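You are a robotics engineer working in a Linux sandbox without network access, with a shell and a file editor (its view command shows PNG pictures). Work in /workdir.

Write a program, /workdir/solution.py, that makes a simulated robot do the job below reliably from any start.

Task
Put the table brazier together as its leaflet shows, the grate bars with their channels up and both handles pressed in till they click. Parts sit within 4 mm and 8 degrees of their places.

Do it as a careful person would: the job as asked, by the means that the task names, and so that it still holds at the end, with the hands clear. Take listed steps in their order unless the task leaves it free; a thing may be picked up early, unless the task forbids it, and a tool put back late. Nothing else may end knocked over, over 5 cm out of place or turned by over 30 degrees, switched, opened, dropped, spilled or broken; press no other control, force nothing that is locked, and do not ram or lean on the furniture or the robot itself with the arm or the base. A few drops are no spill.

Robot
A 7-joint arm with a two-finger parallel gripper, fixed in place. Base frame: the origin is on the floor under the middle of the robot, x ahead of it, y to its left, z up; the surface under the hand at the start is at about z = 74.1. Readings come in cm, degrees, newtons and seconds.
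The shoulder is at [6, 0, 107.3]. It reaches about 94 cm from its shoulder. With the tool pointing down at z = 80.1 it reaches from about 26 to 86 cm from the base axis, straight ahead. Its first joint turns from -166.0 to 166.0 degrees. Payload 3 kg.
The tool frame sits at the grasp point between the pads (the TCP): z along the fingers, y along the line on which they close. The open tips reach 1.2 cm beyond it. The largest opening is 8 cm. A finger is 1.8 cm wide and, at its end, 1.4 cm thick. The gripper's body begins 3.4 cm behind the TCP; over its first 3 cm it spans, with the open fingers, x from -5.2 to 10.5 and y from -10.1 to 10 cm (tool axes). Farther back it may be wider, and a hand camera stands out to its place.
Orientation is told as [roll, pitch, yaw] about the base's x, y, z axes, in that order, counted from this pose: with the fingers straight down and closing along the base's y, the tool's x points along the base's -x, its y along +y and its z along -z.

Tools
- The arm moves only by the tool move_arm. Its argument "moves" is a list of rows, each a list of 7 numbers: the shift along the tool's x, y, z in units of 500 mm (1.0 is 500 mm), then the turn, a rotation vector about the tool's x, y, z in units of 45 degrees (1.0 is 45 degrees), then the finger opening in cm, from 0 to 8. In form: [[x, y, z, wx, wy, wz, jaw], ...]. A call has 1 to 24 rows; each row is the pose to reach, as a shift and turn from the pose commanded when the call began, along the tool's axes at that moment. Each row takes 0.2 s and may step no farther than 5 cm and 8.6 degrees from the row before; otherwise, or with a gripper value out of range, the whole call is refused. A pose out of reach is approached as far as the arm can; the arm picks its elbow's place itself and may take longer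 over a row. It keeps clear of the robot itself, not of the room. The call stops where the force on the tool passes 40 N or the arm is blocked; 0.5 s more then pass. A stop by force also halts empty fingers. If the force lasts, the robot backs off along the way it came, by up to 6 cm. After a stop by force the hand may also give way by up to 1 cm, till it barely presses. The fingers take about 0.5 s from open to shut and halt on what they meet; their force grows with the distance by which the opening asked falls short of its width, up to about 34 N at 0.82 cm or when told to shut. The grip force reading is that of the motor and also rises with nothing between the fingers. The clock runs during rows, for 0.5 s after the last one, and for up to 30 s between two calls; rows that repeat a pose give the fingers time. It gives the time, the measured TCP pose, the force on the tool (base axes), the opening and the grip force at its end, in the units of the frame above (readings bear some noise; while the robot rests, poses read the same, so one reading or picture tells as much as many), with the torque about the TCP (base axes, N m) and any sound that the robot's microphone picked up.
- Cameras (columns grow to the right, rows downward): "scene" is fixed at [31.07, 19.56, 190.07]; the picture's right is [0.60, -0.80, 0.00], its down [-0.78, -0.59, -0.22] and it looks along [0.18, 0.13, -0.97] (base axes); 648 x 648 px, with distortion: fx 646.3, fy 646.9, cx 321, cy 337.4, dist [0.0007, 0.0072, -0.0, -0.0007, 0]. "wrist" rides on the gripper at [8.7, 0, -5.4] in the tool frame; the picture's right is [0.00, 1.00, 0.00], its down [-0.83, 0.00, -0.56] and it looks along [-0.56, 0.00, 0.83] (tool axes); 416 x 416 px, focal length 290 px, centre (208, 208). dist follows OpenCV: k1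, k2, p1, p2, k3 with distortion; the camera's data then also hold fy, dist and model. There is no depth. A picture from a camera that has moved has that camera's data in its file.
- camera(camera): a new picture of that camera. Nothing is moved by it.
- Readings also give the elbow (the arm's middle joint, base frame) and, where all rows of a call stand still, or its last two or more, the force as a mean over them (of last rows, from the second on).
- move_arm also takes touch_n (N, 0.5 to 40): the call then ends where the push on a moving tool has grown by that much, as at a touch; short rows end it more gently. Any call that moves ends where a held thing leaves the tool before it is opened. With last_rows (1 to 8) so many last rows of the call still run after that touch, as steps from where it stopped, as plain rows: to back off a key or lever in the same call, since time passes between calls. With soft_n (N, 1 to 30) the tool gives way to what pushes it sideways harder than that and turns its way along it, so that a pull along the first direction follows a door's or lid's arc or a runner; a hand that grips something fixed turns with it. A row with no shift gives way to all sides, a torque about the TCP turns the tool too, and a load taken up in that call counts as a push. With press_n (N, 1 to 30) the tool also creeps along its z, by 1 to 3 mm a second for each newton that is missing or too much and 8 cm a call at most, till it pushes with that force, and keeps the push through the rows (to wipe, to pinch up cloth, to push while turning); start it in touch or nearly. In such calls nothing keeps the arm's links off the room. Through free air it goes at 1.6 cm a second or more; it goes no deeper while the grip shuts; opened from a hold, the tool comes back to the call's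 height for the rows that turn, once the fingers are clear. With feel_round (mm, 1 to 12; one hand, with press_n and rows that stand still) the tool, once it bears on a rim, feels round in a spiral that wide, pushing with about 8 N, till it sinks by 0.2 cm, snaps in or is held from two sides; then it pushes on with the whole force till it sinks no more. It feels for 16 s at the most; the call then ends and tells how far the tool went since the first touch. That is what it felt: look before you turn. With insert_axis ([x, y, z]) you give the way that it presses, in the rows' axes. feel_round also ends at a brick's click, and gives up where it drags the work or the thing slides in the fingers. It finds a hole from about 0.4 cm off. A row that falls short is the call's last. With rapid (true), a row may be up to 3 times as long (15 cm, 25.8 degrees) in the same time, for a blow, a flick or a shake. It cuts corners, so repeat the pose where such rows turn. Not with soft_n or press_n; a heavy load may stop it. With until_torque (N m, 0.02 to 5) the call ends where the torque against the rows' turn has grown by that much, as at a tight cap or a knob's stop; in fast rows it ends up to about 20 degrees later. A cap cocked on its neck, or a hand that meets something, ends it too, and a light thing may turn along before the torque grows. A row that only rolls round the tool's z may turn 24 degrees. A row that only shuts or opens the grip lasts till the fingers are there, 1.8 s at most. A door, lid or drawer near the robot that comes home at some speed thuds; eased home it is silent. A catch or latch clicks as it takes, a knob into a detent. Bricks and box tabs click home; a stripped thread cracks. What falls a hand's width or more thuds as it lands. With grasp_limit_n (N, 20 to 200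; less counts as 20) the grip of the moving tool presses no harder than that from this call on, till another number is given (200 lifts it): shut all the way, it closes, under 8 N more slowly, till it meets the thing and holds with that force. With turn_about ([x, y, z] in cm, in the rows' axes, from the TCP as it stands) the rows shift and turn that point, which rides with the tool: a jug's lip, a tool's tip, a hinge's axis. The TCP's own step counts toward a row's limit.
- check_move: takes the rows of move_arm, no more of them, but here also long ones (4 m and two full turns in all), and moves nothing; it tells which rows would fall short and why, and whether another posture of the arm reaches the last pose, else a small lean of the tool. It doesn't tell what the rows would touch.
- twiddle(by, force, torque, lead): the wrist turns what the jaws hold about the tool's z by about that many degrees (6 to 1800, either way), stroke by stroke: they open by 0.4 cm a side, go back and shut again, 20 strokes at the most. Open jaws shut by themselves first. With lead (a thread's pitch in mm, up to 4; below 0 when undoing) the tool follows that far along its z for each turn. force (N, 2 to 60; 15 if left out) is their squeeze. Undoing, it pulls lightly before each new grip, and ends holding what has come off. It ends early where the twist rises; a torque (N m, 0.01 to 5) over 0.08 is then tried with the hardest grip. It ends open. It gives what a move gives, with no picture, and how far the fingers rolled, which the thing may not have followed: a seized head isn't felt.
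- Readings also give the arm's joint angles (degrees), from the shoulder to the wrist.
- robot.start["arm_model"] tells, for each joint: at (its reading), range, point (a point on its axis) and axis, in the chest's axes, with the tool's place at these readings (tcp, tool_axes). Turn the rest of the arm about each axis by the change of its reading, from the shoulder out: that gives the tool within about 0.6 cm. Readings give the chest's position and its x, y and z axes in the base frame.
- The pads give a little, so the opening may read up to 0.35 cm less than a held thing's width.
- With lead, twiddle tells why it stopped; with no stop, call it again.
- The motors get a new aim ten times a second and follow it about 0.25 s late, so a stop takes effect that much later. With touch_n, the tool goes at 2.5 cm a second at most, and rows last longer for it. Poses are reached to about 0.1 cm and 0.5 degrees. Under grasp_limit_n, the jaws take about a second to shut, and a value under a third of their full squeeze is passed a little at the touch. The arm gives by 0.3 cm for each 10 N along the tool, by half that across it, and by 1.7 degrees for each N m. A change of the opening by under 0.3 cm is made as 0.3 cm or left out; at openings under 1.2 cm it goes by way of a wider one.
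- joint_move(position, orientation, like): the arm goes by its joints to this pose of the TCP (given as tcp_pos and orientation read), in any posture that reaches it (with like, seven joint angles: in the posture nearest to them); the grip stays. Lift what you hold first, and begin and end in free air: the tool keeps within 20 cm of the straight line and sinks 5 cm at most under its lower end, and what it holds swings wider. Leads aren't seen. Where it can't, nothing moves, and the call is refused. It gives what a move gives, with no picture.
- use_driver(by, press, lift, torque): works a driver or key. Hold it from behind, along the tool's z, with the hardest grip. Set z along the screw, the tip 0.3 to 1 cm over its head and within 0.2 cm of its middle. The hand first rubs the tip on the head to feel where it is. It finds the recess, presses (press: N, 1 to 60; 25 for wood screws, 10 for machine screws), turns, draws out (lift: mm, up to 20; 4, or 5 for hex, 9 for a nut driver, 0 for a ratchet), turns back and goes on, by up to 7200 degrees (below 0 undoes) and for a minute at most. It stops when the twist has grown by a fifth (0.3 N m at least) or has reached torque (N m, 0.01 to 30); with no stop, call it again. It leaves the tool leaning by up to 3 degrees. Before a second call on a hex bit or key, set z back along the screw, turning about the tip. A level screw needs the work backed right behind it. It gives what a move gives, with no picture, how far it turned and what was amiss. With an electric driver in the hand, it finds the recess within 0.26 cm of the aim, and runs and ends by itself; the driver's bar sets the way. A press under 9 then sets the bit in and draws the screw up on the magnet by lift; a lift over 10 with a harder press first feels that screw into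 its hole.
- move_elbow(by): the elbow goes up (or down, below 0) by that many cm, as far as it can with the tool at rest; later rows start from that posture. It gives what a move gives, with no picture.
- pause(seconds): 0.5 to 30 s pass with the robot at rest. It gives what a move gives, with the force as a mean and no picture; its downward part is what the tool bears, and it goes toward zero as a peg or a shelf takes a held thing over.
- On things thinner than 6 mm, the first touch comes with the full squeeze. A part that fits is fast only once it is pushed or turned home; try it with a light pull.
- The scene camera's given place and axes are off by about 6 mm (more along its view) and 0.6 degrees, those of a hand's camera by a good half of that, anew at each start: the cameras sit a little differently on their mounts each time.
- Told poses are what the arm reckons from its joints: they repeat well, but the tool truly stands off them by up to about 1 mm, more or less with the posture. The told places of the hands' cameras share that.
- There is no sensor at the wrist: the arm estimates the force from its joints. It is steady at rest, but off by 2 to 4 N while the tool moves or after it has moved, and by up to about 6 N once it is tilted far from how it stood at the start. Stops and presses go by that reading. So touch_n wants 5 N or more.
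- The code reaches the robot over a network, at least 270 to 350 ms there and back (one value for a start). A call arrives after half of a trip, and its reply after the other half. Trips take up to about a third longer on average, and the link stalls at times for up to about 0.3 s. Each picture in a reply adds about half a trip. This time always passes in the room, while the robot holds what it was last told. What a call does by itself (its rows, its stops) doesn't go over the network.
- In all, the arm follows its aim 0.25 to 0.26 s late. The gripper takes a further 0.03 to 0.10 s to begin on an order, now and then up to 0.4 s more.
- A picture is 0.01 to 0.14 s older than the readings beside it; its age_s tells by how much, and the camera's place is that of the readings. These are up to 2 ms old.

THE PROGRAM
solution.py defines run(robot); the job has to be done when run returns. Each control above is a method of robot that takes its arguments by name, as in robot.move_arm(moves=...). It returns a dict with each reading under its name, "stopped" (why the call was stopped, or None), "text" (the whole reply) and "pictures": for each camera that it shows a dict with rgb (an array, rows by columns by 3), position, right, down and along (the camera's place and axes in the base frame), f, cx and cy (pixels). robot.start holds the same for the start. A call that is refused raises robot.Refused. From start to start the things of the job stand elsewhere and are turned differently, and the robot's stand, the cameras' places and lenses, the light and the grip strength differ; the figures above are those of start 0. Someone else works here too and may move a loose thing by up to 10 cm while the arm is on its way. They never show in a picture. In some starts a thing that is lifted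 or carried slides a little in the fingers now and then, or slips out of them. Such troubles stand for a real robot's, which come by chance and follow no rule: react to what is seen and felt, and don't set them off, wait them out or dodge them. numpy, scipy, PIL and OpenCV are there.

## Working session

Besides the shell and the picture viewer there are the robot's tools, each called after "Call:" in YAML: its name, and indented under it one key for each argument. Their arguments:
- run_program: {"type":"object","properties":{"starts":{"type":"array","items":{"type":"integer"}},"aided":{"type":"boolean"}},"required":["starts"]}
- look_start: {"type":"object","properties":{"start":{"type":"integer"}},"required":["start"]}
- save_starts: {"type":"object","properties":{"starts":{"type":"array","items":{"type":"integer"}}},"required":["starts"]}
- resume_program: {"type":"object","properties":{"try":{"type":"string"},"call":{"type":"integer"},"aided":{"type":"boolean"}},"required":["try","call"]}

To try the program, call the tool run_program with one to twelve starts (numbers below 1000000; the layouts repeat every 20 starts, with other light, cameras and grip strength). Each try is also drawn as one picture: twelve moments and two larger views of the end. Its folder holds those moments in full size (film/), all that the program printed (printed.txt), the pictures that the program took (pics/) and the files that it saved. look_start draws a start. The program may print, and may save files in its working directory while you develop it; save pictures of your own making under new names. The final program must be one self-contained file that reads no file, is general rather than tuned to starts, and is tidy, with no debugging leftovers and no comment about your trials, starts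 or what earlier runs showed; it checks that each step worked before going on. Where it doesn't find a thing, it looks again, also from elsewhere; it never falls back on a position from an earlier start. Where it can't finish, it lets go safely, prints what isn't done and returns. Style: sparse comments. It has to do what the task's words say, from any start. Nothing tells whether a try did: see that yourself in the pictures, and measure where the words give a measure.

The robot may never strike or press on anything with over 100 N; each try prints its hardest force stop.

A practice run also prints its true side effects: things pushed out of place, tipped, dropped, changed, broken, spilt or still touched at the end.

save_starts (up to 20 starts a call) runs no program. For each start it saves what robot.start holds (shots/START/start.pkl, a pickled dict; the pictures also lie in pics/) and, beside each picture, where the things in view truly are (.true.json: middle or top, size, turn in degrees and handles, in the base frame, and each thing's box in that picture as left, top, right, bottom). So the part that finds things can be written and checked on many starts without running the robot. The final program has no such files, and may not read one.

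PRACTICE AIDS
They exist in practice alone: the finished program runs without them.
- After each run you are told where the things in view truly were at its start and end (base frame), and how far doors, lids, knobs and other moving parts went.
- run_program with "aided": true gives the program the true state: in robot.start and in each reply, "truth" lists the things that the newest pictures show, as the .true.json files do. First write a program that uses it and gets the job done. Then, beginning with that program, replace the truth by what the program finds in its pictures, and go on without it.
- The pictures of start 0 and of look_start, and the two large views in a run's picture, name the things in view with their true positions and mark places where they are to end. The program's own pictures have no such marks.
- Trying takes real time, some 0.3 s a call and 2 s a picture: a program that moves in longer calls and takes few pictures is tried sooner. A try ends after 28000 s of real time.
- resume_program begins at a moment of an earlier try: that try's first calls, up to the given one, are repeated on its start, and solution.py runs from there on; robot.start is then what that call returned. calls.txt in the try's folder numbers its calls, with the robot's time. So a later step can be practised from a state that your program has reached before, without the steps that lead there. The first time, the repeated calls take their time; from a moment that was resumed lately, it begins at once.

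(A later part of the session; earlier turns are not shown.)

```bash
cd /workdir && ls && wc -l src/*.py && cat build.py && cat src/g_job.py
```

```text
build.py
dev
ed.py
geo.py
lg.sh
lst.py
mont.py
mv.sh
o1.txt
o2.txt
pics
runs
shots
show.py
sm.py
solution.py
src
src_v1
src_v2
src_v3
src_v4
start0
t1.py
t10.py
t11.py
t12.py
t13.py
t14.py
t15.py
t16.py
t17.py
t18.py
t19.py
t2.py
t20.py
t21.py
t22.py
t23.py
t24.py
t25.py
t26.py
t27.py
t28.py
t29.py
t3.py
t30.py
t31.py
t32.py
t33.py
t34.py
t35.py
t36.py
t37.py
t38.py
t39.py
t4.py
t40.py
t41.py
t42.py
t43.py
t5.py
t6.py
t7.py
t8.py
t9.py
v
   188 src/a_geom.py
   129 src/b_parts.py
   329 src/c_view.py
   197 src/d_find.py
   156 src/e_arm.py
   454 src/f_plan.py
   602 src/g_job.py
  2055 total
import glob,sys,re
# build.py dev|final [extra files...]
mode=sys.argv[1]
text=''.join(open(f).read() for f in sorted(glob.glob('/workdir/src/*.py')))
if mode=='final': text=''.join(l for l in text.splitlines(True) if not l.rstrip().endswith('#dev'))
else:
    text+=open('/workdir/dev/log.py').read()
    for f in sys.argv[2:]:
        if ':' in f:
            import pickle,base64
            d,n=f.split(':');fh=open(glob.glob('/workdir/runs/'+d)[0]+'/states.pkl','rb');S=[]
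            while True:
                try: S.append(pickle.load(fh))
                except EOFError: break
            st=[s for s in S if s['n']<=int(n)][-1];print('resume at call',st['n'],'placed',sum(p[2] is not None for p in st['parts']))
            st.setdefault('homes',[p[:2] for p in S[0]['parts']])
            text+='RESUME=%r\n'%base64.b64encode(pickle.dumps(st))
        else: text+=open(f).read()
compile(text,'s','exec')
open('/workdir/solution.py','w').write(text);print(len(text.splitlines()),'lines')


# ---------------------------------------------------------------- the job

# Camera stations in the pan's frame: target, heading, slant and distance.
STATIONS = [((32, -12, 0), 0, 8, 30), ((30, 1, 0), 0, 20, 30), ((7, 0, 7), 0, 25, 22), ((7, 0, 7), -65, 25, 22),
            ((0, -17, 0), 0, 12, 30), ((-7, 0, 7), 0, 25, 22), ((-30, 1, 0), 0, 20, 30), ((-32, -12, 0), 0, 8, 30),
            ((-30, -7, 0), 90, 20, 30), ((-7, 0, 7), 90, 35, 22), ((0, -17, 0), 90, 10, 30), ((7, 0, 7), 90, 5, 22),
            ((30, -7, 0), 90, 20, 30)]
UPRIGHT = [1, 1, 1, 0.01, 0.01, 2]
NUDGES = ((0, 0), (0, 0), (0.12, 0), (-0.12, 0), (0, 0.12), (0, -0.12))


class Job:
    def __init__(self, robot):
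        self.robot, self.arm = robot, Arm(robot)
        self.errors = {"scene": np.eye(4), "wrist": np.eye(4)}
        self.bench = self.held = self.hold = self.pinch = self.taken = self.reviewed = None
        self.clicked, self.doubts, self.tries = set(), [], 0

    # -- moving

    def travel(self, target, jaw=None):
        arm, top = self.arm, self.bench.frame[2, 3] + CEILING
        if abs(arm.reading["joint angles"][2]) > 85 and not self.held and abs(target - arm.aim).max() > 12:
            log("NOTE unwind")  #dev
            arm.unwind(top)
        try:
            self.go_round(target, jaw)
        except Stuck:
            log("NOTE stuck")  #dev
            arm.unwind(top)
            self.go_round(target, jaw)

    def go_round(self, target, jaw):
        """Goes to the target, with a load no higher than it takes to clear everything."""
        arm, bench = self.arm, self.bench
        jaw = arm.jaw if jaw is None or self.held else jaw
        openings = {arm.opening} if self.held or abs(jaw - arm.opening) < 0.5 else {arm.opening, jaw}

        def free(T):
            gaps = [min(bench.room(T, opening, self.held)) for opening in openings]
            if self.held:
                gaps.append(bench.distances(carry(T @ self.hold, self.held.kind.shape.points), self.held).min())
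            return min(gaps) > 1.0

        change = untwist(inv(arm.aim) @ target)
        shares = np.linspace(0, 1, int(np.linalg.norm(change[:3]) / 2 + np.linalg.norm(change[3:]) / 8) + 3)
        low, top = min(arm.aim[2, 3], target[2, 3]), bench.frame[2, 3] + CEILING
        if not self.held and len(shares) > 11:
            low = max(low, top - 8)
        for height in [*np.arange(low, top, 1.5), top]:
            start, end = (above(T, max(0, height - T[2, 3])) for T in (arm.aim, target))
            if all(free(T) for T in between(start, end, shares)):
                break
        start = above(start, min(0, top - start[2, 3]))
        if jaw != arm.jaw and start[2, 3] > arm.aim[2, 3]:
            arm.follow(start)
        way = [T for T, other in ((start, arm.aim), (end, target)) if abs(T[2, 3] - other[2, 3]) > 0.2]
        arm.follow(*way, target, jaw=jaw)

    def within_reach(self, pose):
        excess = wrist_turn(pose) - np.clip(wrist_turn(pose), -140, 140)
        pose = level(pose[:3, 3], -excess) @ shift(*-pose[:3, 3]) @ pose
        for _ in range(40):
            if stretch(pose) > REACH - 2:
                pose = shift(*unit(SHOULDER[:2] - pose[:2, 3])) @ pose
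            elif stretch(pose) < 29:
                pose = shift(*unit(pose[:2, 3] - SHOULDER[:2])) @ pose
            elif min(self.bench.room(pose, 8)) < 1 and pose[2, 3] < self.bench.frame[2, 3] + CEILING - 1:
                pose = above(pose, 1)
            else:
                break
        return pose

    # -- looking

    def look(self):
        picture = self.robot.camera(camera="wrist")["pictures"]["wrist"]
        return View(picture, "wrist", self.errors, self.arm.opening)

    def look_from(self, pose):
        if self.bench:
            self.travel(self.within_reach(pose), 8)
        else:
            self.arm.follow(pose, jaw=8)
        return self.look()

    def look_along(self, part, yaw, aside, height, back=0):
        frame = level(part.centre, yaw)
        aside *= np.sign(frame[:2, 1] @ frame[:2, 3]) * (1 if stretch(frame @ DOWN) < 36 else -1)
        ahead = min(0, 6.5 - part.kind.half[0]) - back
        return self.look_from(frame @ shift(ahead, aside, part.kind.height / 2 + height) @ DOWN)

    def overview(self, heading, offsets=(30, 0, -30)):
        side = 1 if azimuth(self.arm.pose[:3, 3]) > heading else -1
        headings = [heading + side * a for a in offsets]
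        targets = [carry(level([*SHOULDER[:2], BENCH_GUESS], a), [55, 0, 0]) for a in headings]
        return [self.look_from(looking(target, a, 28, 50)) for target, a in zip(targets, headings)]

    def tour(self, stations):
        frame = self.bench.frame
        order = 1 if carry(inv(frame), self.arm.pose[:3, 3])[0] > 0 else -1
        return [self.look_from(looking(carry(frame, target), yaw_of(frame) + 90 + yaw, slant, distance))
                for target, yaw, slant, distance in stations[::order]][::order]

    def circle(self, spot):
        """Pictures of a spot from all the sides that the wrist allows."""
        x, y, _ = carry(inv(self.bench.pan.pose), spot)
        height = 6 if abs(x) < 20 and y > -12 else 1
        target = [*spot[:2], self.bench.frame[2, 3] + height]
        return [self.look_from(looking(target, azimuth(spot) + yaw, slant, 29 - height))
                for yaw, slant in ((-60, 30), (0, 32), (30, 2), (60, 30), (125, 25))]

    # -- keeping track of things

    def prepare(self):
        scene = View(self.robot.start["pictures"]["scene"], "scene", self.errors)
        heading = azimuth(seen_spot(scene, BENCH_GUESS))
        for offsets in ((30, 0, -30), (-45, -15, 15, 45), (70, 55, -55, -70)):
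            wide = self.overview(heading, offsets)
            find_fingers(wide)
            quality, pan = find_pan(wide, BENCH_GUESS)
            log("pan", quality, untwist(pan))  #dev
            if quality > 0.38:
                break
        else:
            raise Mishap("the pan was not found")
        self.bench = Bench(pan, find_leaflets(wide, pan))
        views = self.tour(STATIONS)
        close = [view for view, station in zip(views, STATIONS) if station[0][2]]
        pan = fit(PAN, pan, wide + close, UPRIGHT, spreads=(5, 3))
        pan = calibrate(PAN, pan, wide + close, UPRIGHT, [0.5] * 6)
        log("calibrated", untwist(self.errors["wrist"]), untwist(pan), support(PAN, pan, close))  #dev
        self.bench = Bench(pan, find_leaflets(wide, pan))
        self.take_stock(wide + [view for view in views if view not in close])
        self.bench.homes = [p.pose for p in self.bench.parts if p.kind is BRICK and tilt_of(p.pose) < 4]

    def take_stock(self, views):
        """Adds the missing parts that the pictures show standing on the trays."""
        bench, found = self.bench, []

        def wanted(T):
            x, y, _ = carry(inv(bench.pan.pose), T[:3, 3])
            return (abs(x) > 15.7 or y < -11.5) and bench.before_leaflets(T[:3, 3]) > 1

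        for kind in filter(bench.lacks, KIT):
            frame = above(bench.frame, STANDING.get(kind, TRAY))
            model, screens = Part(kind, frame).model, [(PAN.shape, bench.pan.pose)]
            found += [(q, kind, T) for q, T in find_parts(model, views, frame, KIT[kind], screens, wanted)]
        for quality, kind, T in sorted(found, key=first, reverse=True):
            taken = any(max(overlap(kind, T, p.kind, p.pose), overlap(p.kind, p.pose, kind, T)) > 0.3
                        for p in bench.parts)
            if quality > (0.64 if kind is BRICK else 0.41) and not taken and bench.lacks(kind):
                bench.parts.append(Part(kind, T))
                bench.stands += [Part(STANDS[kind], T)] if kind in STANDS else []
                log("stock", kind.name, quality, untwist(inv(bench.frame) @ T)[:3], tilt_of(T))  #dev

    def survey(self):
        """Finds the pan and the parts on the trays anew."""
        log("NOTE survey")  #dev
        bench = self.bench
        views = self.find_pan_again() + self.tour([station for station in STATIONS if not station[0][2]])
        stands, bench.stands, bench.parts = bench.stands, [], [p for p in bench.parts if p.place or p.stray]
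        self.take_stock(views)
        bench.keep_stands(stands)
        if any(map(bench.lacks, KIT)):
            self.find_strays(views + self.tour([station for station in STATIONS if station[0][2]]))

    def review(self, spot):
        """Sees how things lie round a spot where something has happened."""
        bench, known, views = self.bench, list(self.bench.parts), self.circle(spot)
        log_review(self, spot, views)  #dev
        self.reviewed = spot
        self.check_pan(views)
        self.find_strays(views)
        unsure = [part for part in known if not self.recheck(part, views)]
        if unsure:
            bench.parts = [part for part in bench.parts if part not in unsure]
            self.find_strays(views, unsure)
        for part in unsure:
            there = support(part.model.plain(), part.pose, views, bench.screens(part)) > 0.4
            log("NOTE unsure", part.kind.name, there)  #dev
            if there and bench.lacks(part.kind) and bench.can_lie(part):
                bench.parts.append(part)

    def recheck(self, part, views):
        """Follows a part that may have been nudged; false if the pictures leave it in doubt."""
        kind, screens = part.model.plain(), self.bench.screens(part)
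        if exposure(kind, part.pose, views, screens) < (2 if part.place else 1.2):
            return True
        T = fit(kind, part.pose, views, ANY_POSE, screens, (2, 1.3))
        quality = support(kind, T, views, screens)
        seen = quality > (0.5 if part.kind is HANDLE else 0.62)
        change = np.linalg.norm(carry(T, kind.shape.corners) - carry(part.pose, kind.shape.corners), axis=1).mean()
        if seen and change > 0.3:
            part.pose, part.stray = T, part.stray or not part.mounted or tilt_of(T) > 10
            self.examine(part)
        log("  recheck", kind.name, quality, tilt_of(T), part.stray, part.place and part.place.name)  #dev
        return seen

    def find_strays(self, views, unsure=()):
        """Adds the missing parts that the pictures show, however they lie."""
        bench = self.bench
        for kind in KIT:
            while bench.lacks(kind):
                screens = bench.screens(None)
                poses = find_anywhere(kind, views, screens, bench.may_be_part)
                poses += [T for p in unsure if p.kind is kind for T in rolled_fits(kind, p.pose, views, screens)]
                sign, part = self.likeliest(kind, poses, views)
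                log("NOTE sign", kind.name, sign)  #dev
                if sign > 0.1:
                    close = nearest(views, part.pose) if sign > 0.7 else self.circle(part.centre)
                    poses = rolled_fits(kind, part.pose, close, screens)
                    poses += [] if sign > 0.7 else find_anywhere(kind, close, screens, bench.may_be_part)
                    sign, part = self.likeliest(kind, poses, close)
                    part and log_fit("stray", part, part.pose, close, screens, sign)  #dev
                if sign < (0.45 if kind is BAR else 0.3):
                    break
                bench.parts.append(part)
                self.examine(part)
                log("NOTE found", sign, carry(inv(bench.pan.pose), part.centre).round(), round(tilt_of(part.pose)), part.place and part.place.name or "")  #dev

    def examine(self, part):
        """Sees whether a part lies in a place and, from close by, how a stray one is rolled."""
        if part.kind in (BAR, HANDLE) and part.stray:
            yaw = azimuth(part.centre) + 45
            yaw += wrap(yaw_of(part.pose) - yaw, 180)
            views = [self.look_along(part, yaw, aside, 7, back) for aside, back in ((0, 9), (-4, 0), (4, 0))]
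            self.refit(part, views)
        self.bench.assign(part)

    def likeliest(self, kind, poses, views):
        parts = filter(self.bench.can_lie, (Part(kind, twins(kind, T)[0], stray=True) for T in poses))
        return max(((evidence(kind, p.pose, nearest(views, p.pose), self.bench.screens(p)), p) for p in parts),
                   key=first, default=(0, None))

    def find_pan_again(self):
        pan = self.bench.pan
        wide = self.overview(azimuth(pan.centre))
        if not self.check_pan(wide):
            screens = self.bench.screens(pan)
            tries = [settle(PAN, pan.pose @ turn(z=yaw), wide, grid((11, 0.5), (11, 0.5), 0, 0, 0, (4, 2)),
                            [1, 1, 0.01, 0.01, 0.01, 2], slack=4) for yaw in range(-30, 31, 10)]
            self.bench.move_pan(max(tries, key=first)[1])
            log("NOTE pan refound", max(tries, key=first)[0])  #dev
        return wide

    def check_pan(self, views):
        """Follows the pan, which slides easily; false if the pictures don't show it nearby."""
        pan, sigma = self.bench.pan, [0.03, 0.03, 0.001, 0.001, 0.001, 0.05]
        screens = self.bench.screens(pan)
        T = fit(PAN, pan.pose, views, sigma, screens, (2, 1.3))
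        quality = support(PAN, T, views, screens)
        better, moved = settle(PAN, T, views, grid((1.2, 0.1), (1.2, 0.1), 0, 0, 0, (3, 0.75)), sigma, screens)
        if better > max(quality + 0.06, 0.4):
            quality, T = better, moved
        before = pan.pose  #dev
        if quality > 0.35:
< truncated lines 355-391 >
...local) @ shift(z=0.45) @ grid((0.3, 0.1), 0, (0.55, 0.08), 0, (9, 1)) @ local
        starts += [search(kind, before, [view], slides, 3, screens)[0][1]]
        starts += [pads @ shift(z=z) @ local for z in (0.3, 0.6)]

        def merit(T):
            x, _, z, _, pitch, _ = untwist(inv(pads) @ T @ inv(local))
            return support(kind, T, [view], screens) - 0.02 * (3 * abs(x) + max(z, -4 * z) + abs(pitch) / 8)

        part.pose = max((fit(kind, T, [view], sigma, screens, (4, 2.5, 1.5)) for T in starts), key=merit)
        log_fit("hold", part, before, [view], screens, support(kind, part.pose, [view], screens))  #dev
        self.hold = inv(view.tool) @ part.pose
        return view

    # -- taking

    def choose(self, place, shoves=4, strays=True):
        """The loose part that is easiest to bring to a place, and the grip for it. Strays go first."""
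        bench, goal = self.bench, self.bench.pan.pose @ place.pose
        loose = [p for p in bench.parts if p.kind is place.kind and not p.place]
        fresh = [p for p in loose if sum(np.linalg.norm(T[:3, 3] - p.points, axis=1).min() < 2 for T in bench.failed) < 2]
        loose = [p for p in fresh if p.stray == strays] or fresh or loose
        loose.sort(key=lambda p: np.linalg.norm(p.centre - SHOULDER))
        if not loose:
            raise Mishap(f"no {place.kind.name} was found")
        limit, part, grip = np.inf, loose[0], None
        for rank, other in enumerate(loose):
            cost, found = bench.plan(other, goal, limit - rank)
            if found:
                limit, part, grip = cost + rank, other, found
        if (grip is None or grip.awkward) and shoves:
            if self.pull_tray(part) if part.mounted else self.push(part, goal, limit) or self.drag(part, goal, limit):
                return self.choose(place, shoves - 1, strays)
        if grip is None and part.stray and strays:
            return self.choose(place, shoves, False)
        if grip is None:
            self.doubts.append(part.centre)
            raise Mishap(f"the hand can't get at the {place.kind.name}")
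        log("plan", limit, grip.pinch.tilt, untwist(grip.hand @ DOWN)[[0, 2, 4]])  #dev
        return part, grip

    def push(self, part, goal, limit):
        """Pushes a part to where the hand gets at it; false if the fingers don't get behind it."""
        arm, shove = self.arm, self.bench.clearing(part, goal, limit, self.bench.pushing)
        if shove:
            move, way = shove
            log("NOTE push", part.kind.name, way, limit, tilt_of(move.tool @ DOWN))  #dev
            self.travel(move.back(4), move.opening)
            if not arm.feel(move.tool, 2.0, 6):
                arm.feel(shift(*way + 0.4 * unit(way)) @ move.tool, 2.5, 10)
                arm.follow(shift(*-0.4 * unit(way)) @ arm.aim)
                part.pose = shift(*(arm.pose - move.tool)[:2, 3]) @ part.pose
            arm.follow(above(arm.aim, 4), pace=1.0)
            self.review(part.centre)
        return bool(shove)

    def drag(self, part, goal, limit):
        """Slides a brick by its top, a little at a time, and no more once its tray comes along."""
        bench, shove = self.bench, self.bench.clearing(part, goal, limit, self.bench.dragging)
        if shove:
            log("NOTE drag", part.kind.name, shove[1], limit)  #dev
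            before = np.array([p.centre for p in bench.parts])
            self.rub(shove[0], 3 * unit(shove[1]), 5)
            self.survey()
            shifts = [np.linalg.norm(before - p.centre, axis=1).min() for p in bench.parts if p.kind is HANDLE]
            bench.may_drag = max(shifts, default=0) < 1
            log("NOTE tray", np.array(shifts))  #dev
        return bool(shove)

    def pull_tray(self, part):
        """Draws a tray a little toward the robot if its part is too far off or too near the pan."""
        pulls = self.bench.pulls[part.kind]
        needed = part.kind is COMB or np.linalg.norm(part.centre - SHOULDER) > 80
        shove = needed and len(pulls) < 1 + (part.kind is BAR) and self.bench.tray_pull(part)
        if shove:
            log("NOTE pull", part.kind.name, shove[1], tilt_of(shove[0].tool @ DOWN))  #dev
            pulls.append((shove[0], self.slide_tray(part.kind, *shove)))
            self.survey()
        return bool(shove)

    def return_rack(self):
        pulls = self.bench.pulls[BAR]
        if len(pulls) > 1 and not any(p.kind is BAR and not p.place for p in self.bench.parts):
            (move, way), (_, earlier) = pulls.pop(), pulls.pop()
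            move.tool = shift(*way) @ move.tool
            self.slide_tray(BAR, move, -way - earlier)

    def slide_tray(self, kind, move, way):
        gone = self.rub(move, way, 12)
        for stand in (s for s in self.bench.stands if s.kind is STANDS[kind]):
            stand.pose = shift(*gone) @ stand.pose
        return gone

    def rub(self, move, way, force):
        arm = self.arm
        self.travel(move.back(4), move.opening)
        arm.feel(move.back(-0.7), 1.5, 6)
        gone = arm.rub(way, force) if arm.pose[2, 3] < move.tool[2, 3] + 0.4 else 0 * way
        arm.follow(above(arm.aim, 4), pace=1.0)
        return gone

    def approach(self, part, grip):
        move = self.bench.easiest(self.bench.picks(part, grip), part)[1]
        if move is None:
            raise Mishap(f"the {part.kind.name} can't be taken as planned")
        log("   lean", tilt_of(move.tool @ DOWN), "wrist", wrist_turn(move.tool), stretch(move.tool), move.opening, np.array(self.bench.room(move.tool, move.opening, part)))  #dev
        return move

    def aim_at(self, part, grip):
        """Finds a part on its tray exactly, from two sides."""
        views = [self.look_along(part, heading_of(self.approach(part, grip).tool), 4, 8)]
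        if self.refit(part, views):
            move = self.approach(part, grip)
            self.travel(move.back(grip.pinch.depth + 2), max(move.opening, 4))
            if self.refit(part, views + [self.look()]):
                part.stray = part.kind is BAR and tilt_of(part.pose) > 15
                return
        self.bench.parts.remove(part)
        raise Mishap(f"the {part.kind.name} is not where it was")

    def pick(self, part, grip):
        arm, pinch = self.arm, grip.pinch
        if not part.stray:
            self.aim_at(part, grip)
        move = self.approach(part, grip)
        if part.stray or abs(untwist(inv(arm.aim) @ move.tool)[3:]).max() > 8:
            self.travel(move.back(pinch.depth + 2), move.opening)
        arm.follow(move.back(pinch.depth + 0.5), jaw=move.opening)
        spare = max(0.3, (grip.bite - 0.6 * pinch.depth) * part.stray)
        if not arm.feel(move.tool, 2.0, 7) or np.linalg.norm((arm.pose - move.tool)[:3, 3]) < spare:
            arm.grip(0)
        if not (arm.squeezes() and pinch.width - 0.3 < arm.opening < max(pinch.width + 0.2, move.opening - 0.3)):
            self.bench.failed.append(move.tool)
            arm.grip(move.opening)
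            arm.follow(move.back(pinch.depth + 1.5), pace=1.0)
            raise Upset(f"the fingers did not get round the {part.kind.name}")
        self.held, self.pinch, self.hold = part, pinch, pinch.centred(inv(arm.pose) @ move.pose)
        self.taken, self.tries = move, 2 * grip.direct
        arm.follow(above(arm.aim, 3), pace=1.0)
        if abs((self.hold @ pinch.frame)[1, 2]) > 0.06 or part.stray:
            self.check_hold()

    # -- putting

    def put(self, place):
        arm, bench, part = self.arm, self.bench, self.held
        kind, depth = part.kind, HANDLING[part.kind].seat
        move = bench.easiest(bench.puts(part, bench.pan.pose @ place.pose, self.hold, self.pinch), part)[1]
        if move is None:
            raise Mishap(f"the {kind.name} can't be set down as it is held")
        seat = inv(bench.pan.pose) @ move.pose
        log("put", untwist(inv(place.pose) @ seat), np.array(bench.room(move.tool, move.opening, part)), stretch(move.tool), wrist_turn(move.tool))  #dev
        hover = RIM - BOARD if kind is POT else depth + 1.3
        self.travel(above(move.tool, hover))
        arm.heard = ""
        slack = {HANDLE: 1.5, BRICK: 0.2}.get(kind, 0.3)
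        for attempt, nudge in enumerate(NUDGES):
            if not self.check_pan([self.check_hold()]) and self.tries:
                self.find_pan_again()
                raise Mishap("the pan was not where it had been")
            tool = bench.pan.pose @ seat @ shift(*nudge) @ inv(self.hold)
            arm.follow(above(tool, depth + 0.7), pace=1.5)
            arm.follow(above(tool, depth + 0.3))
            arm.feel(above(tool, -0.2), 1.2, 6)
            log("seated", arm.pose[2, 3] - tool[2, 3], arm.force)  #dev
            if arm.pose[2, 3] > tool[2, 3] + slack and (kind is POT or attempt) and kind is not BAR:
                arm.wriggle()
                log("seated", arm.pose[2, 3] - tool[2, 3], arm.force, "wriggled")  #dev
            if arm.pose[2, 3] < tool[2, 3] + slack:
                part.pose, part.stray = bench.pan.pose @ place.pose, True
                return self.let_go(move.way, 0.25 if kind in (BAR, BRICK, GUTTER) else 0.4)
            arm.follow(above(tool, hover), pace=1.0)
        raise Upset(f"the {kind.name} does not go in")

    def let_go(self, way, play):
        arm, self.held = self.arm, None
        arm.send([above(arm.pose, 0.03)])
        arm.grip(max(self.pinch.width, arm.opening) + play)
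        arm.follow(shift(*max(2.5, self.pinch.depth + 1) * way) @ arm.aim, pace=0.6)

    def press(self, part):
        """Presses a handle with the shut fingers till it clicks."""
        arm = self.arm

        def clicked():
            return "snap" in arm.heard or "click" in arm.heard

        for spot in (0, 3, -3):
            tool = level(carry(part.pose, [spot, 0, HANDLE.height + 1.2]), heading_of(arm.aim)) @ DOWN
            self.travel(above(tool, 2.5), 0.0)
            arm.feel(above(tool, -1), 1.2, 6)
            for _ in range(10):
                if arm.force[2] < 27:
                    arm.send([above(arm.aim, -0.1), above(arm.aim, -0.2)], press_n=30)
            if not clicked():
                arm.send([above(arm.aim, -0.1 * step) for step in range(1, 16)])
            log("pressed", arm.pose[2, 3] - tool[2, 3], arm.force, arm.heard)  #dev
            arm.follow(above(tool, 3), pace=1.0)
            if clicked():
                return
        raise Upset("the handle did not click")

    def check_place(self, part):
        """Looks from two sides whether a part sits in its place, and its neighbours still do."""
        bench, kind = self.bench, part.kind
        heading = yaw_of(bench.frame) + 90 if kind is POT else heading_of(self.arm.aim)
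        views = [self.look_along(part, heading, aside, 6.5) for aside in (-3.5, 3.5)]
        self.check_pan(views)
        beside = [p for p in bench.others(part) if p.kind is kind and np.linalg.norm(p.centre - part.centre) < 7]
        for other in [part] + beside:
            place, before = other.place, other.pose
            seen = self.refit(other, views)
            log("placed", kind.name, seen, untwist(inv(before) @ other.pose))  #dev
            if not (seen and bench.assign(other)):
                other.place, other.pose = place, before
                raise Upset(f"a {kind.name} does not sit right")

    def lay_down(self):
        """Lays what is held aside, as upright as the hand can, or else back where it was."""
        arm, bench, part = self.arm, self.bench, self.held
        rests = bench.rests(part, bench.pan.pose @ self.undone()[0].pose)
        move = bench.easiest(bench.lays(rests, self.hold, self.pinch), part)[1] or self.taken
        log("NOTE lay", carry(inv(bench.pan.pose), move.pose[:3, 3]).round(), round(tilt_of(move.pose)), "lean", round(tilt_of(move.tool @ DOWN)))  #dev
        bench.failed.append(move.tool)
        self.travel(above(move.tool, 3))
        self.check_hold()
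        arm.feel(move.pose @ inv(self.hold), 2.0, 6)
        bench.parts.remove(part)
        self.doubts.append(carry(move.pose, part.kind.middle))
        self.let_go(move.way, 0.6)

    # -- the whole

    def undone(self):
        return [place for place in PLACES if not (self.bench and self.bench.occupant(place))
                or place.kind is HANDLE and place not in self.clicked]

    def fill(self, place):
        bench, kind = self.bench, place.kind
        log("=====", place.name)  #dev
        if not self.held and not bench.occupant(place):
            part, grip = self.choose(place)
            if part.stray and (self.reviewed is None or np.linalg.norm((part.centre - self.reviewed)[:2]) > 8):
                return self.review(part.centre)
            self.reviewed = None
            self.pick(part, grip)
        part = self.held or bench.occupant(place)
        if self.held:
            self.tries -= 1
            if self.tries < 0:
                return self.lay_down()
            self.put(place)
        if kind is HANDLE:
            self.press(part)
            self.clicked.add(place)
        self.check_place(part)

    def step(self):
        if self.held:
            return self.fill(self.undone()[0])
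        if self.doubts:
            return self.review(self.doubts.pop())
        if any(map(self.bench.lacks, KIT)):
            self.survey()
        self.return_rack()
        for place in self.undone()[:1]:
            self.fill(place)

    def assemble(self):
        self.prepare()
        steps = collections.Counter()
        while (self.undone() or self.doubts) and steps[len(self.undone())] < 20:
            steps[len(self.undone())] += 1
            save_state(self)  #dev
            try:
                self.step()
            except Mishap as mishap:
                print(f"trying again: {mishap}")
                log("MISHAP", mishap)  #dev
                if isinstance(mishap, Upset):
                    self.doubts = [self.arm.pose[:3, 3]]
                else:
                    steps[len(self.undone())] += 2
                if isinstance(mishap, Slip) and self.held:
                    self.bench.parts.remove(self.held)
                    self.held = None

    def withdraw(self):
        """Lays down what is still held, and takes the hand away from the work."""
        if self.held:
            self.lay_down()
        if self.bench:
            heading = azimuth(self.bench.pan.centre)
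            self.travel(level([*SHOULDER[:2], self.bench.frame[2, 3] + CEILING], heading) @ shift(40) @ DOWN, 8)


def run(robot):
    robot = Spy(robot)  #dev
    job = Job(robot)
    job.prepare = (lambda: 0) if restore(job) else job.prepare  #dev
    for stage in (job.assemble, job.withdraw):
        try:
            stage()
        except (Mishap, robot.Refused) as problem:
            print(f"stopped: {problem}")
        log_truth(job)  #dev
    left = ", ".join(place.name for place in job.undone())
    print(f"not done: {left}" if left else "the brazier is assembled")
```

```bash
cd /workdir && sed -n 248,305p src/g_job.py; cat src/e_arm.py
```

```text
    def check_pan(self, views):
        """Follows the pan, which slides easily; false if the pictures don't show it nearby."""
        pan, sigma = self.bench.pan, [0.03, 0.03, 0.001, 0.001, 0.001, 0.05]
        screens = self.bench.screens(pan)
        T = fit(PAN, pan.pose, views, sigma, screens, (2, 1.3))
        quality = support(PAN, T, views, screens)
        better, moved = settle(PAN, T, views, grid((1.2, 0.1), (1.2, 0.1), 0, 0, 0, (3, 0.75)), sigma, screens)
        if better > max(quality + 0.06, 0.4):
            quality, T = better, moved
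        before = pan.pose  #dev
        if quality > 0.35:
            self.bench.move_pan(T)
        log_fit("pan", pan, before, views, screens, quality)  #dev
        return quality > 0.35

    def refit(self, part, views):
        """Finds a part near its known pose; false if the newest picture doesn't show it there."""
        screens = self.bench.screens(part)
        kind = part.kind.plain() if part.stray or part.place else part.model
        sigma = (1, 1, 0.3, 5, 3, 3) if len(views) > 1 else (1, 1, 0.03, 0.7, 0.2, 3)
        offsets = grid((0.8, 0.1), (0.6, 0.075), 0, 0, 0, (1.5, 0.75))
        before = part.pose  #dev
        part.pose = settle(kind, part.pose, views, offsets, sigma, screens)[1]
        if len(views) > 1 and (part.kind is BAR or part.stray and tilt_of(part.pose) > 20):
            unrolled = part.pose  #dev
            part.pose = true_roll(part.kind, part.pose, views, screens)
            log("NOTE roll" if abs(tilt_of(unrolled) - tilt_of(part.pose)) > 10 else "roll", round(tilt_of(unrolled)), round(tilt_of(part.pose)), *[support(kind.plain(), T, views, screens, 99) for T in (unrolled, part.pose)])  #dev
        quality = support(kind, part.pose, views[-1:], screens)
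        log_fit("refit", part, before, views, screens, quality)  #dev
        return quality > (0.35 if kind.cue else 0.5)

    def check_hold(self):
        """Finds how the part sits in the fingers: it may be askew, or have slid."""
        if not self.arm.squeezes():
            raise Slip("the fingers are empty")
        part, pinch, view = self.held, self.pinch, self.look()
        kind, screens = part.kind.plain(), [(PAN.shape, self.bench.pan.pose)]
        frame = view.tool @ self.hold @ pinch.frame
        askew = np.degrees(np.arcsin((self.hold @ pinch.frame)[1, 2]))
        rolls, sigma = [askew], [0.15, 0.01, 0.15, 0.1, 2, 0.1]
        if pinch.round or self.arm.opening > pinch.width + 0.03:
            rolls = range(-14, 15, 2) if pinch.round else np.linspace(askew, 0, int(abs(askew) / 4) + 1)
            sigma = [0.15, 0.05, 0.15, 3, 2, 0.3]
        starts = [frame @ turn(x=roll) @ inv(pinch.frame) for roll in rolls]
        before = starts[len(starts) // 2]
        pads = view.tool @ shift(z=0.5)
        local = inv(pads) @ before
        slides = inv(local) @ shift(z=0.45) @ grid((0.3, 0.1), 0, (0.55, 0.08), 0, (9, 1)) @ local
        starts += [search(kind, before, [view], slides, 3, screens)[0][1]]
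        starts += [pads @ shift(z=z) @ local for z in (0.3, 0.6)]

        def merit(T):
            x, _, z, _, pitch, _ = untwist(inv(pads) @ T @ inv(local))
            return support(kind, T, [view], screens) - 0.02 * (3 * abs(x) + max(z, -4 * z) + abs(pitch) / 8)

        part.pose = max((fit(kind, T, [view], sigma, screens, (4, 2.5, 1.5)) for T in starts), key=merit)
        log_fit("hold", part, before, [view], screens, support(kind, part.pose, [view], screens))  #dev


# ---------------------------------------------------------------- the arm

DOWN = turn(y=180)
SHOULDER = np.array([6.0, 0.0, 107.3])
REACH = 71.2


class Mishap(Exception):
    """A step did not go as planned."""


class Upset(Mishap):
    """Things near the hand may have moved."""


class Slip(Upset):
    """The part has left the fingers."""


class Stuck(Mishap):
    """The arm can't get there in its present posture."""


def azimuth(point):
    return np.degrees(np.arctan2(point[1] - SHOULDER[1], point[0] - SHOULDER[0]))


def from_flange(T):
    return (SHOULDER - T[:3, 3]) @ T[:3, :3] + [0, 0, 20.7]


def wrist_turn(T):
    """How far the last joint is from the middle of its range."""
    x, y, _ = from_flange(T)
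    return wrap(np.degrees(np.arctan2(y, x)) - 45)


def stretch(T):
    """The distance from the shoulder to the wrist."""
    x, y, z = from_flange(T)
    return np.hypot(z, np.hypot(x, y) - 8.8)


def heading_of(T):
    """The tool's turn about the plumb line, counted on as the wrist winds."""
    R = T @ DOWN
    guess = wrist_turn(T) + azimuth(T[:3, 3]) + 45
    return guess + wrap(np.degrees(np.arctan2(R[1, 0] - R[0, 1], R[0, 0] + R[1, 1])) - guess)


def between(A, B, shares):
    """Tool poses on the way from A to B, turning the way that the wrist allows."""
    a, b = (np.r_[T[:3, 3], heading_of(T), untwist(turn(z=-heading_of(T)) @ T @ DOWN)[3:]] for T in (A, B))
    return [level(v[:3], v[3]) @ turn(*v[4:]) @ DOWN for v in (a + t * (b - a) for t in shares)]


def looking(target, yaw, slant, distance):
    """The tool pose whose camera looks at a point, heading `yaw` and `slant` off the plumb line."""
    camera = level(target, yaw) @ turn(y=34.2 - slant) @ DOWN @ shift(*-MOUNT[:3, 3]) @ MOUNT
    return camera @ shift(z=-distance) @ inv(MOUNT)


class Arm:
    def __init__(self, robot):
        self.robot, self.jaw, self.heard = robot, 8.0, ""
        self.note(robot.start)
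        self.aim = self.pose

    def note(self, reading):
        self.reading, self.opening = reading, reading["opening"]
        self.heard += str(reading.get("heard") or "")
        self.force = np.array(reading.get("mean force", reading["force"]))
        self.pose = shift(*reading["tcp_pos"])
        self.pose[:3, :3] = Rotation.from_euler("xyz", reading["orientation"], degrees=True).as_matrix()
        self.pose = self.pose @ DOWN

    def send(self, poses, jaws=None, **options):
        back = inv(self.aim)
        rows = [[*map(float, untwist(back @ T) / [50, 50, 50, 45, 45, 45]), float(jaw)]
                for T, jaw in zip(poses, jaws or [self.jaw] * len(poses))]
        self.note(self.robot.move_arm(moves=rows, **options))
        self.jaw = rows[-1][6]
        miss = untwist(inv(poses[-1]) @ self.pose)
        stopped = self.reading["stopped"]
        log_move(self, len(rows), miss, options)  #dev
        # Joint friction leaves small misses; making up for more than half of one overshoots.
        self.aim = self.pose if stopped or np.linalg.norm(miss[:3]) > 1 else poses[-1] @ twist(miss / 2)
        if stopped and "left the tool" in stopped:
            raise Slip("the part slipped out of the fingers")
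        if np.linalg.norm(miss / [1, 1, 1, 5, 5, 5]) > 0.4 and any("out of reach" in key for key in self.reading):
            raise Stuck("the arm fell short")
        return stopped

    def follow(self, *targets, jaw=None, pace=4.4):
        """Goes through free air by way of the targets, slowing down at each."""
        self.jaw = self.jaw if jaw is None else jaw
        rows, last = [], self.aim
        for target in targets:
            way = between(last, target, np.linspace(0, 1, 5))
            step = untwist(inv(way[0]) @ way[1]) * 4
            need = max(np.linalg.norm(step[:3]) / pace, np.linalg.norm(step[3:]) / 8)
            speeds = np.r_[0.35, 0.7, np.ones(max(0, int(np.ceil(need - 2)))), 0.7, 0.35] if need > 0.2 else [1]
            leg = between(last, target, np.cumsum(speeds) / np.sum(speeds))
            if rows and len(rows[-1]) + len(leg) <= 24:
                rows[-1] += leg
            else:
                rows += [leg[i:i + 24] for i in range(0, len(leg), 24)]
            last = target
        for call in rows:
            if self.send(call):
                raise Upset("the hand met something on its way")

    def feel(self, target, speed, force):
        """Goes straight to the target; true if something was touched on the way."""
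        n = int(np.clip(np.ceil(np.linalg.norm((target - self.aim)[:3, 3]) / speed / 0.2), 1, 24))
        return self.send(between(self.aim, target, np.arange(1, n + 1) / n), touch_n=force)

    def unwind(self, top):
        """Goes up to free air in front of the robot, and into the plain posture with the elbow up."""
        heading = azimuth(self.pose[:3, 3])
        home = level([*SHOULDER[:2], top + 4], heading) @ shift(44) @ DOWN
        with contextlib.suppress(self.robot.Refused):
            self.note(self.robot.move_elbow(by=15))
        for target in (above(self.aim, top - self.aim[2, 3]), home):
            with contextlib.suppress(Stuck):
                self.follow(target, pace=3)
        if self.pose[2, 3] > top - 1:
            with contextlib.suppress(self.robot.Refused):
                self.note(self.robot.joint_move(position=home[:3, 3].tolist(), orientation=[0, 0, heading],
                                                like=[heading, -5, 0, 143, 0, 42, 0]))
        self.aim = self.pose

    def rub(self, way, force):
        """Presses down on what the fingertips touch and takes it along; gives the way gone."""
        start = self.pose
        for _ in range(3):
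            left = way - (self.aim - start)[:3, 3] * [1, 1, 0]
            steps = np.r_[np.zeros(4), np.linspace(0, 1, 20)]
            if not self.send([shift(*t * left) @ self.aim for t in steps], press_n=force):
                break
        self.aim = self.pose
        return (self.pose - start)[:3, 3] * [1, 1, 0]

    def wriggle(self):
        """Feels round, pressing lightly downward, till what is held sinks in."""
        self.send([self.aim] * 3, press_n=8, feel_round=2, insert_axis=[float(c) for c in -self.aim[2, :3]])
        self.aim = self.pose

    def grip(self, jaw):
        if self.send([self.aim] * 2, [jaw] * 2):
            self.send([self.aim] * 2, [jaw] * 2)

    def squeezes(self):
        return self.jaw == 0 and self.opening > 0.2 and self.reading["grip_force"] > 5
```

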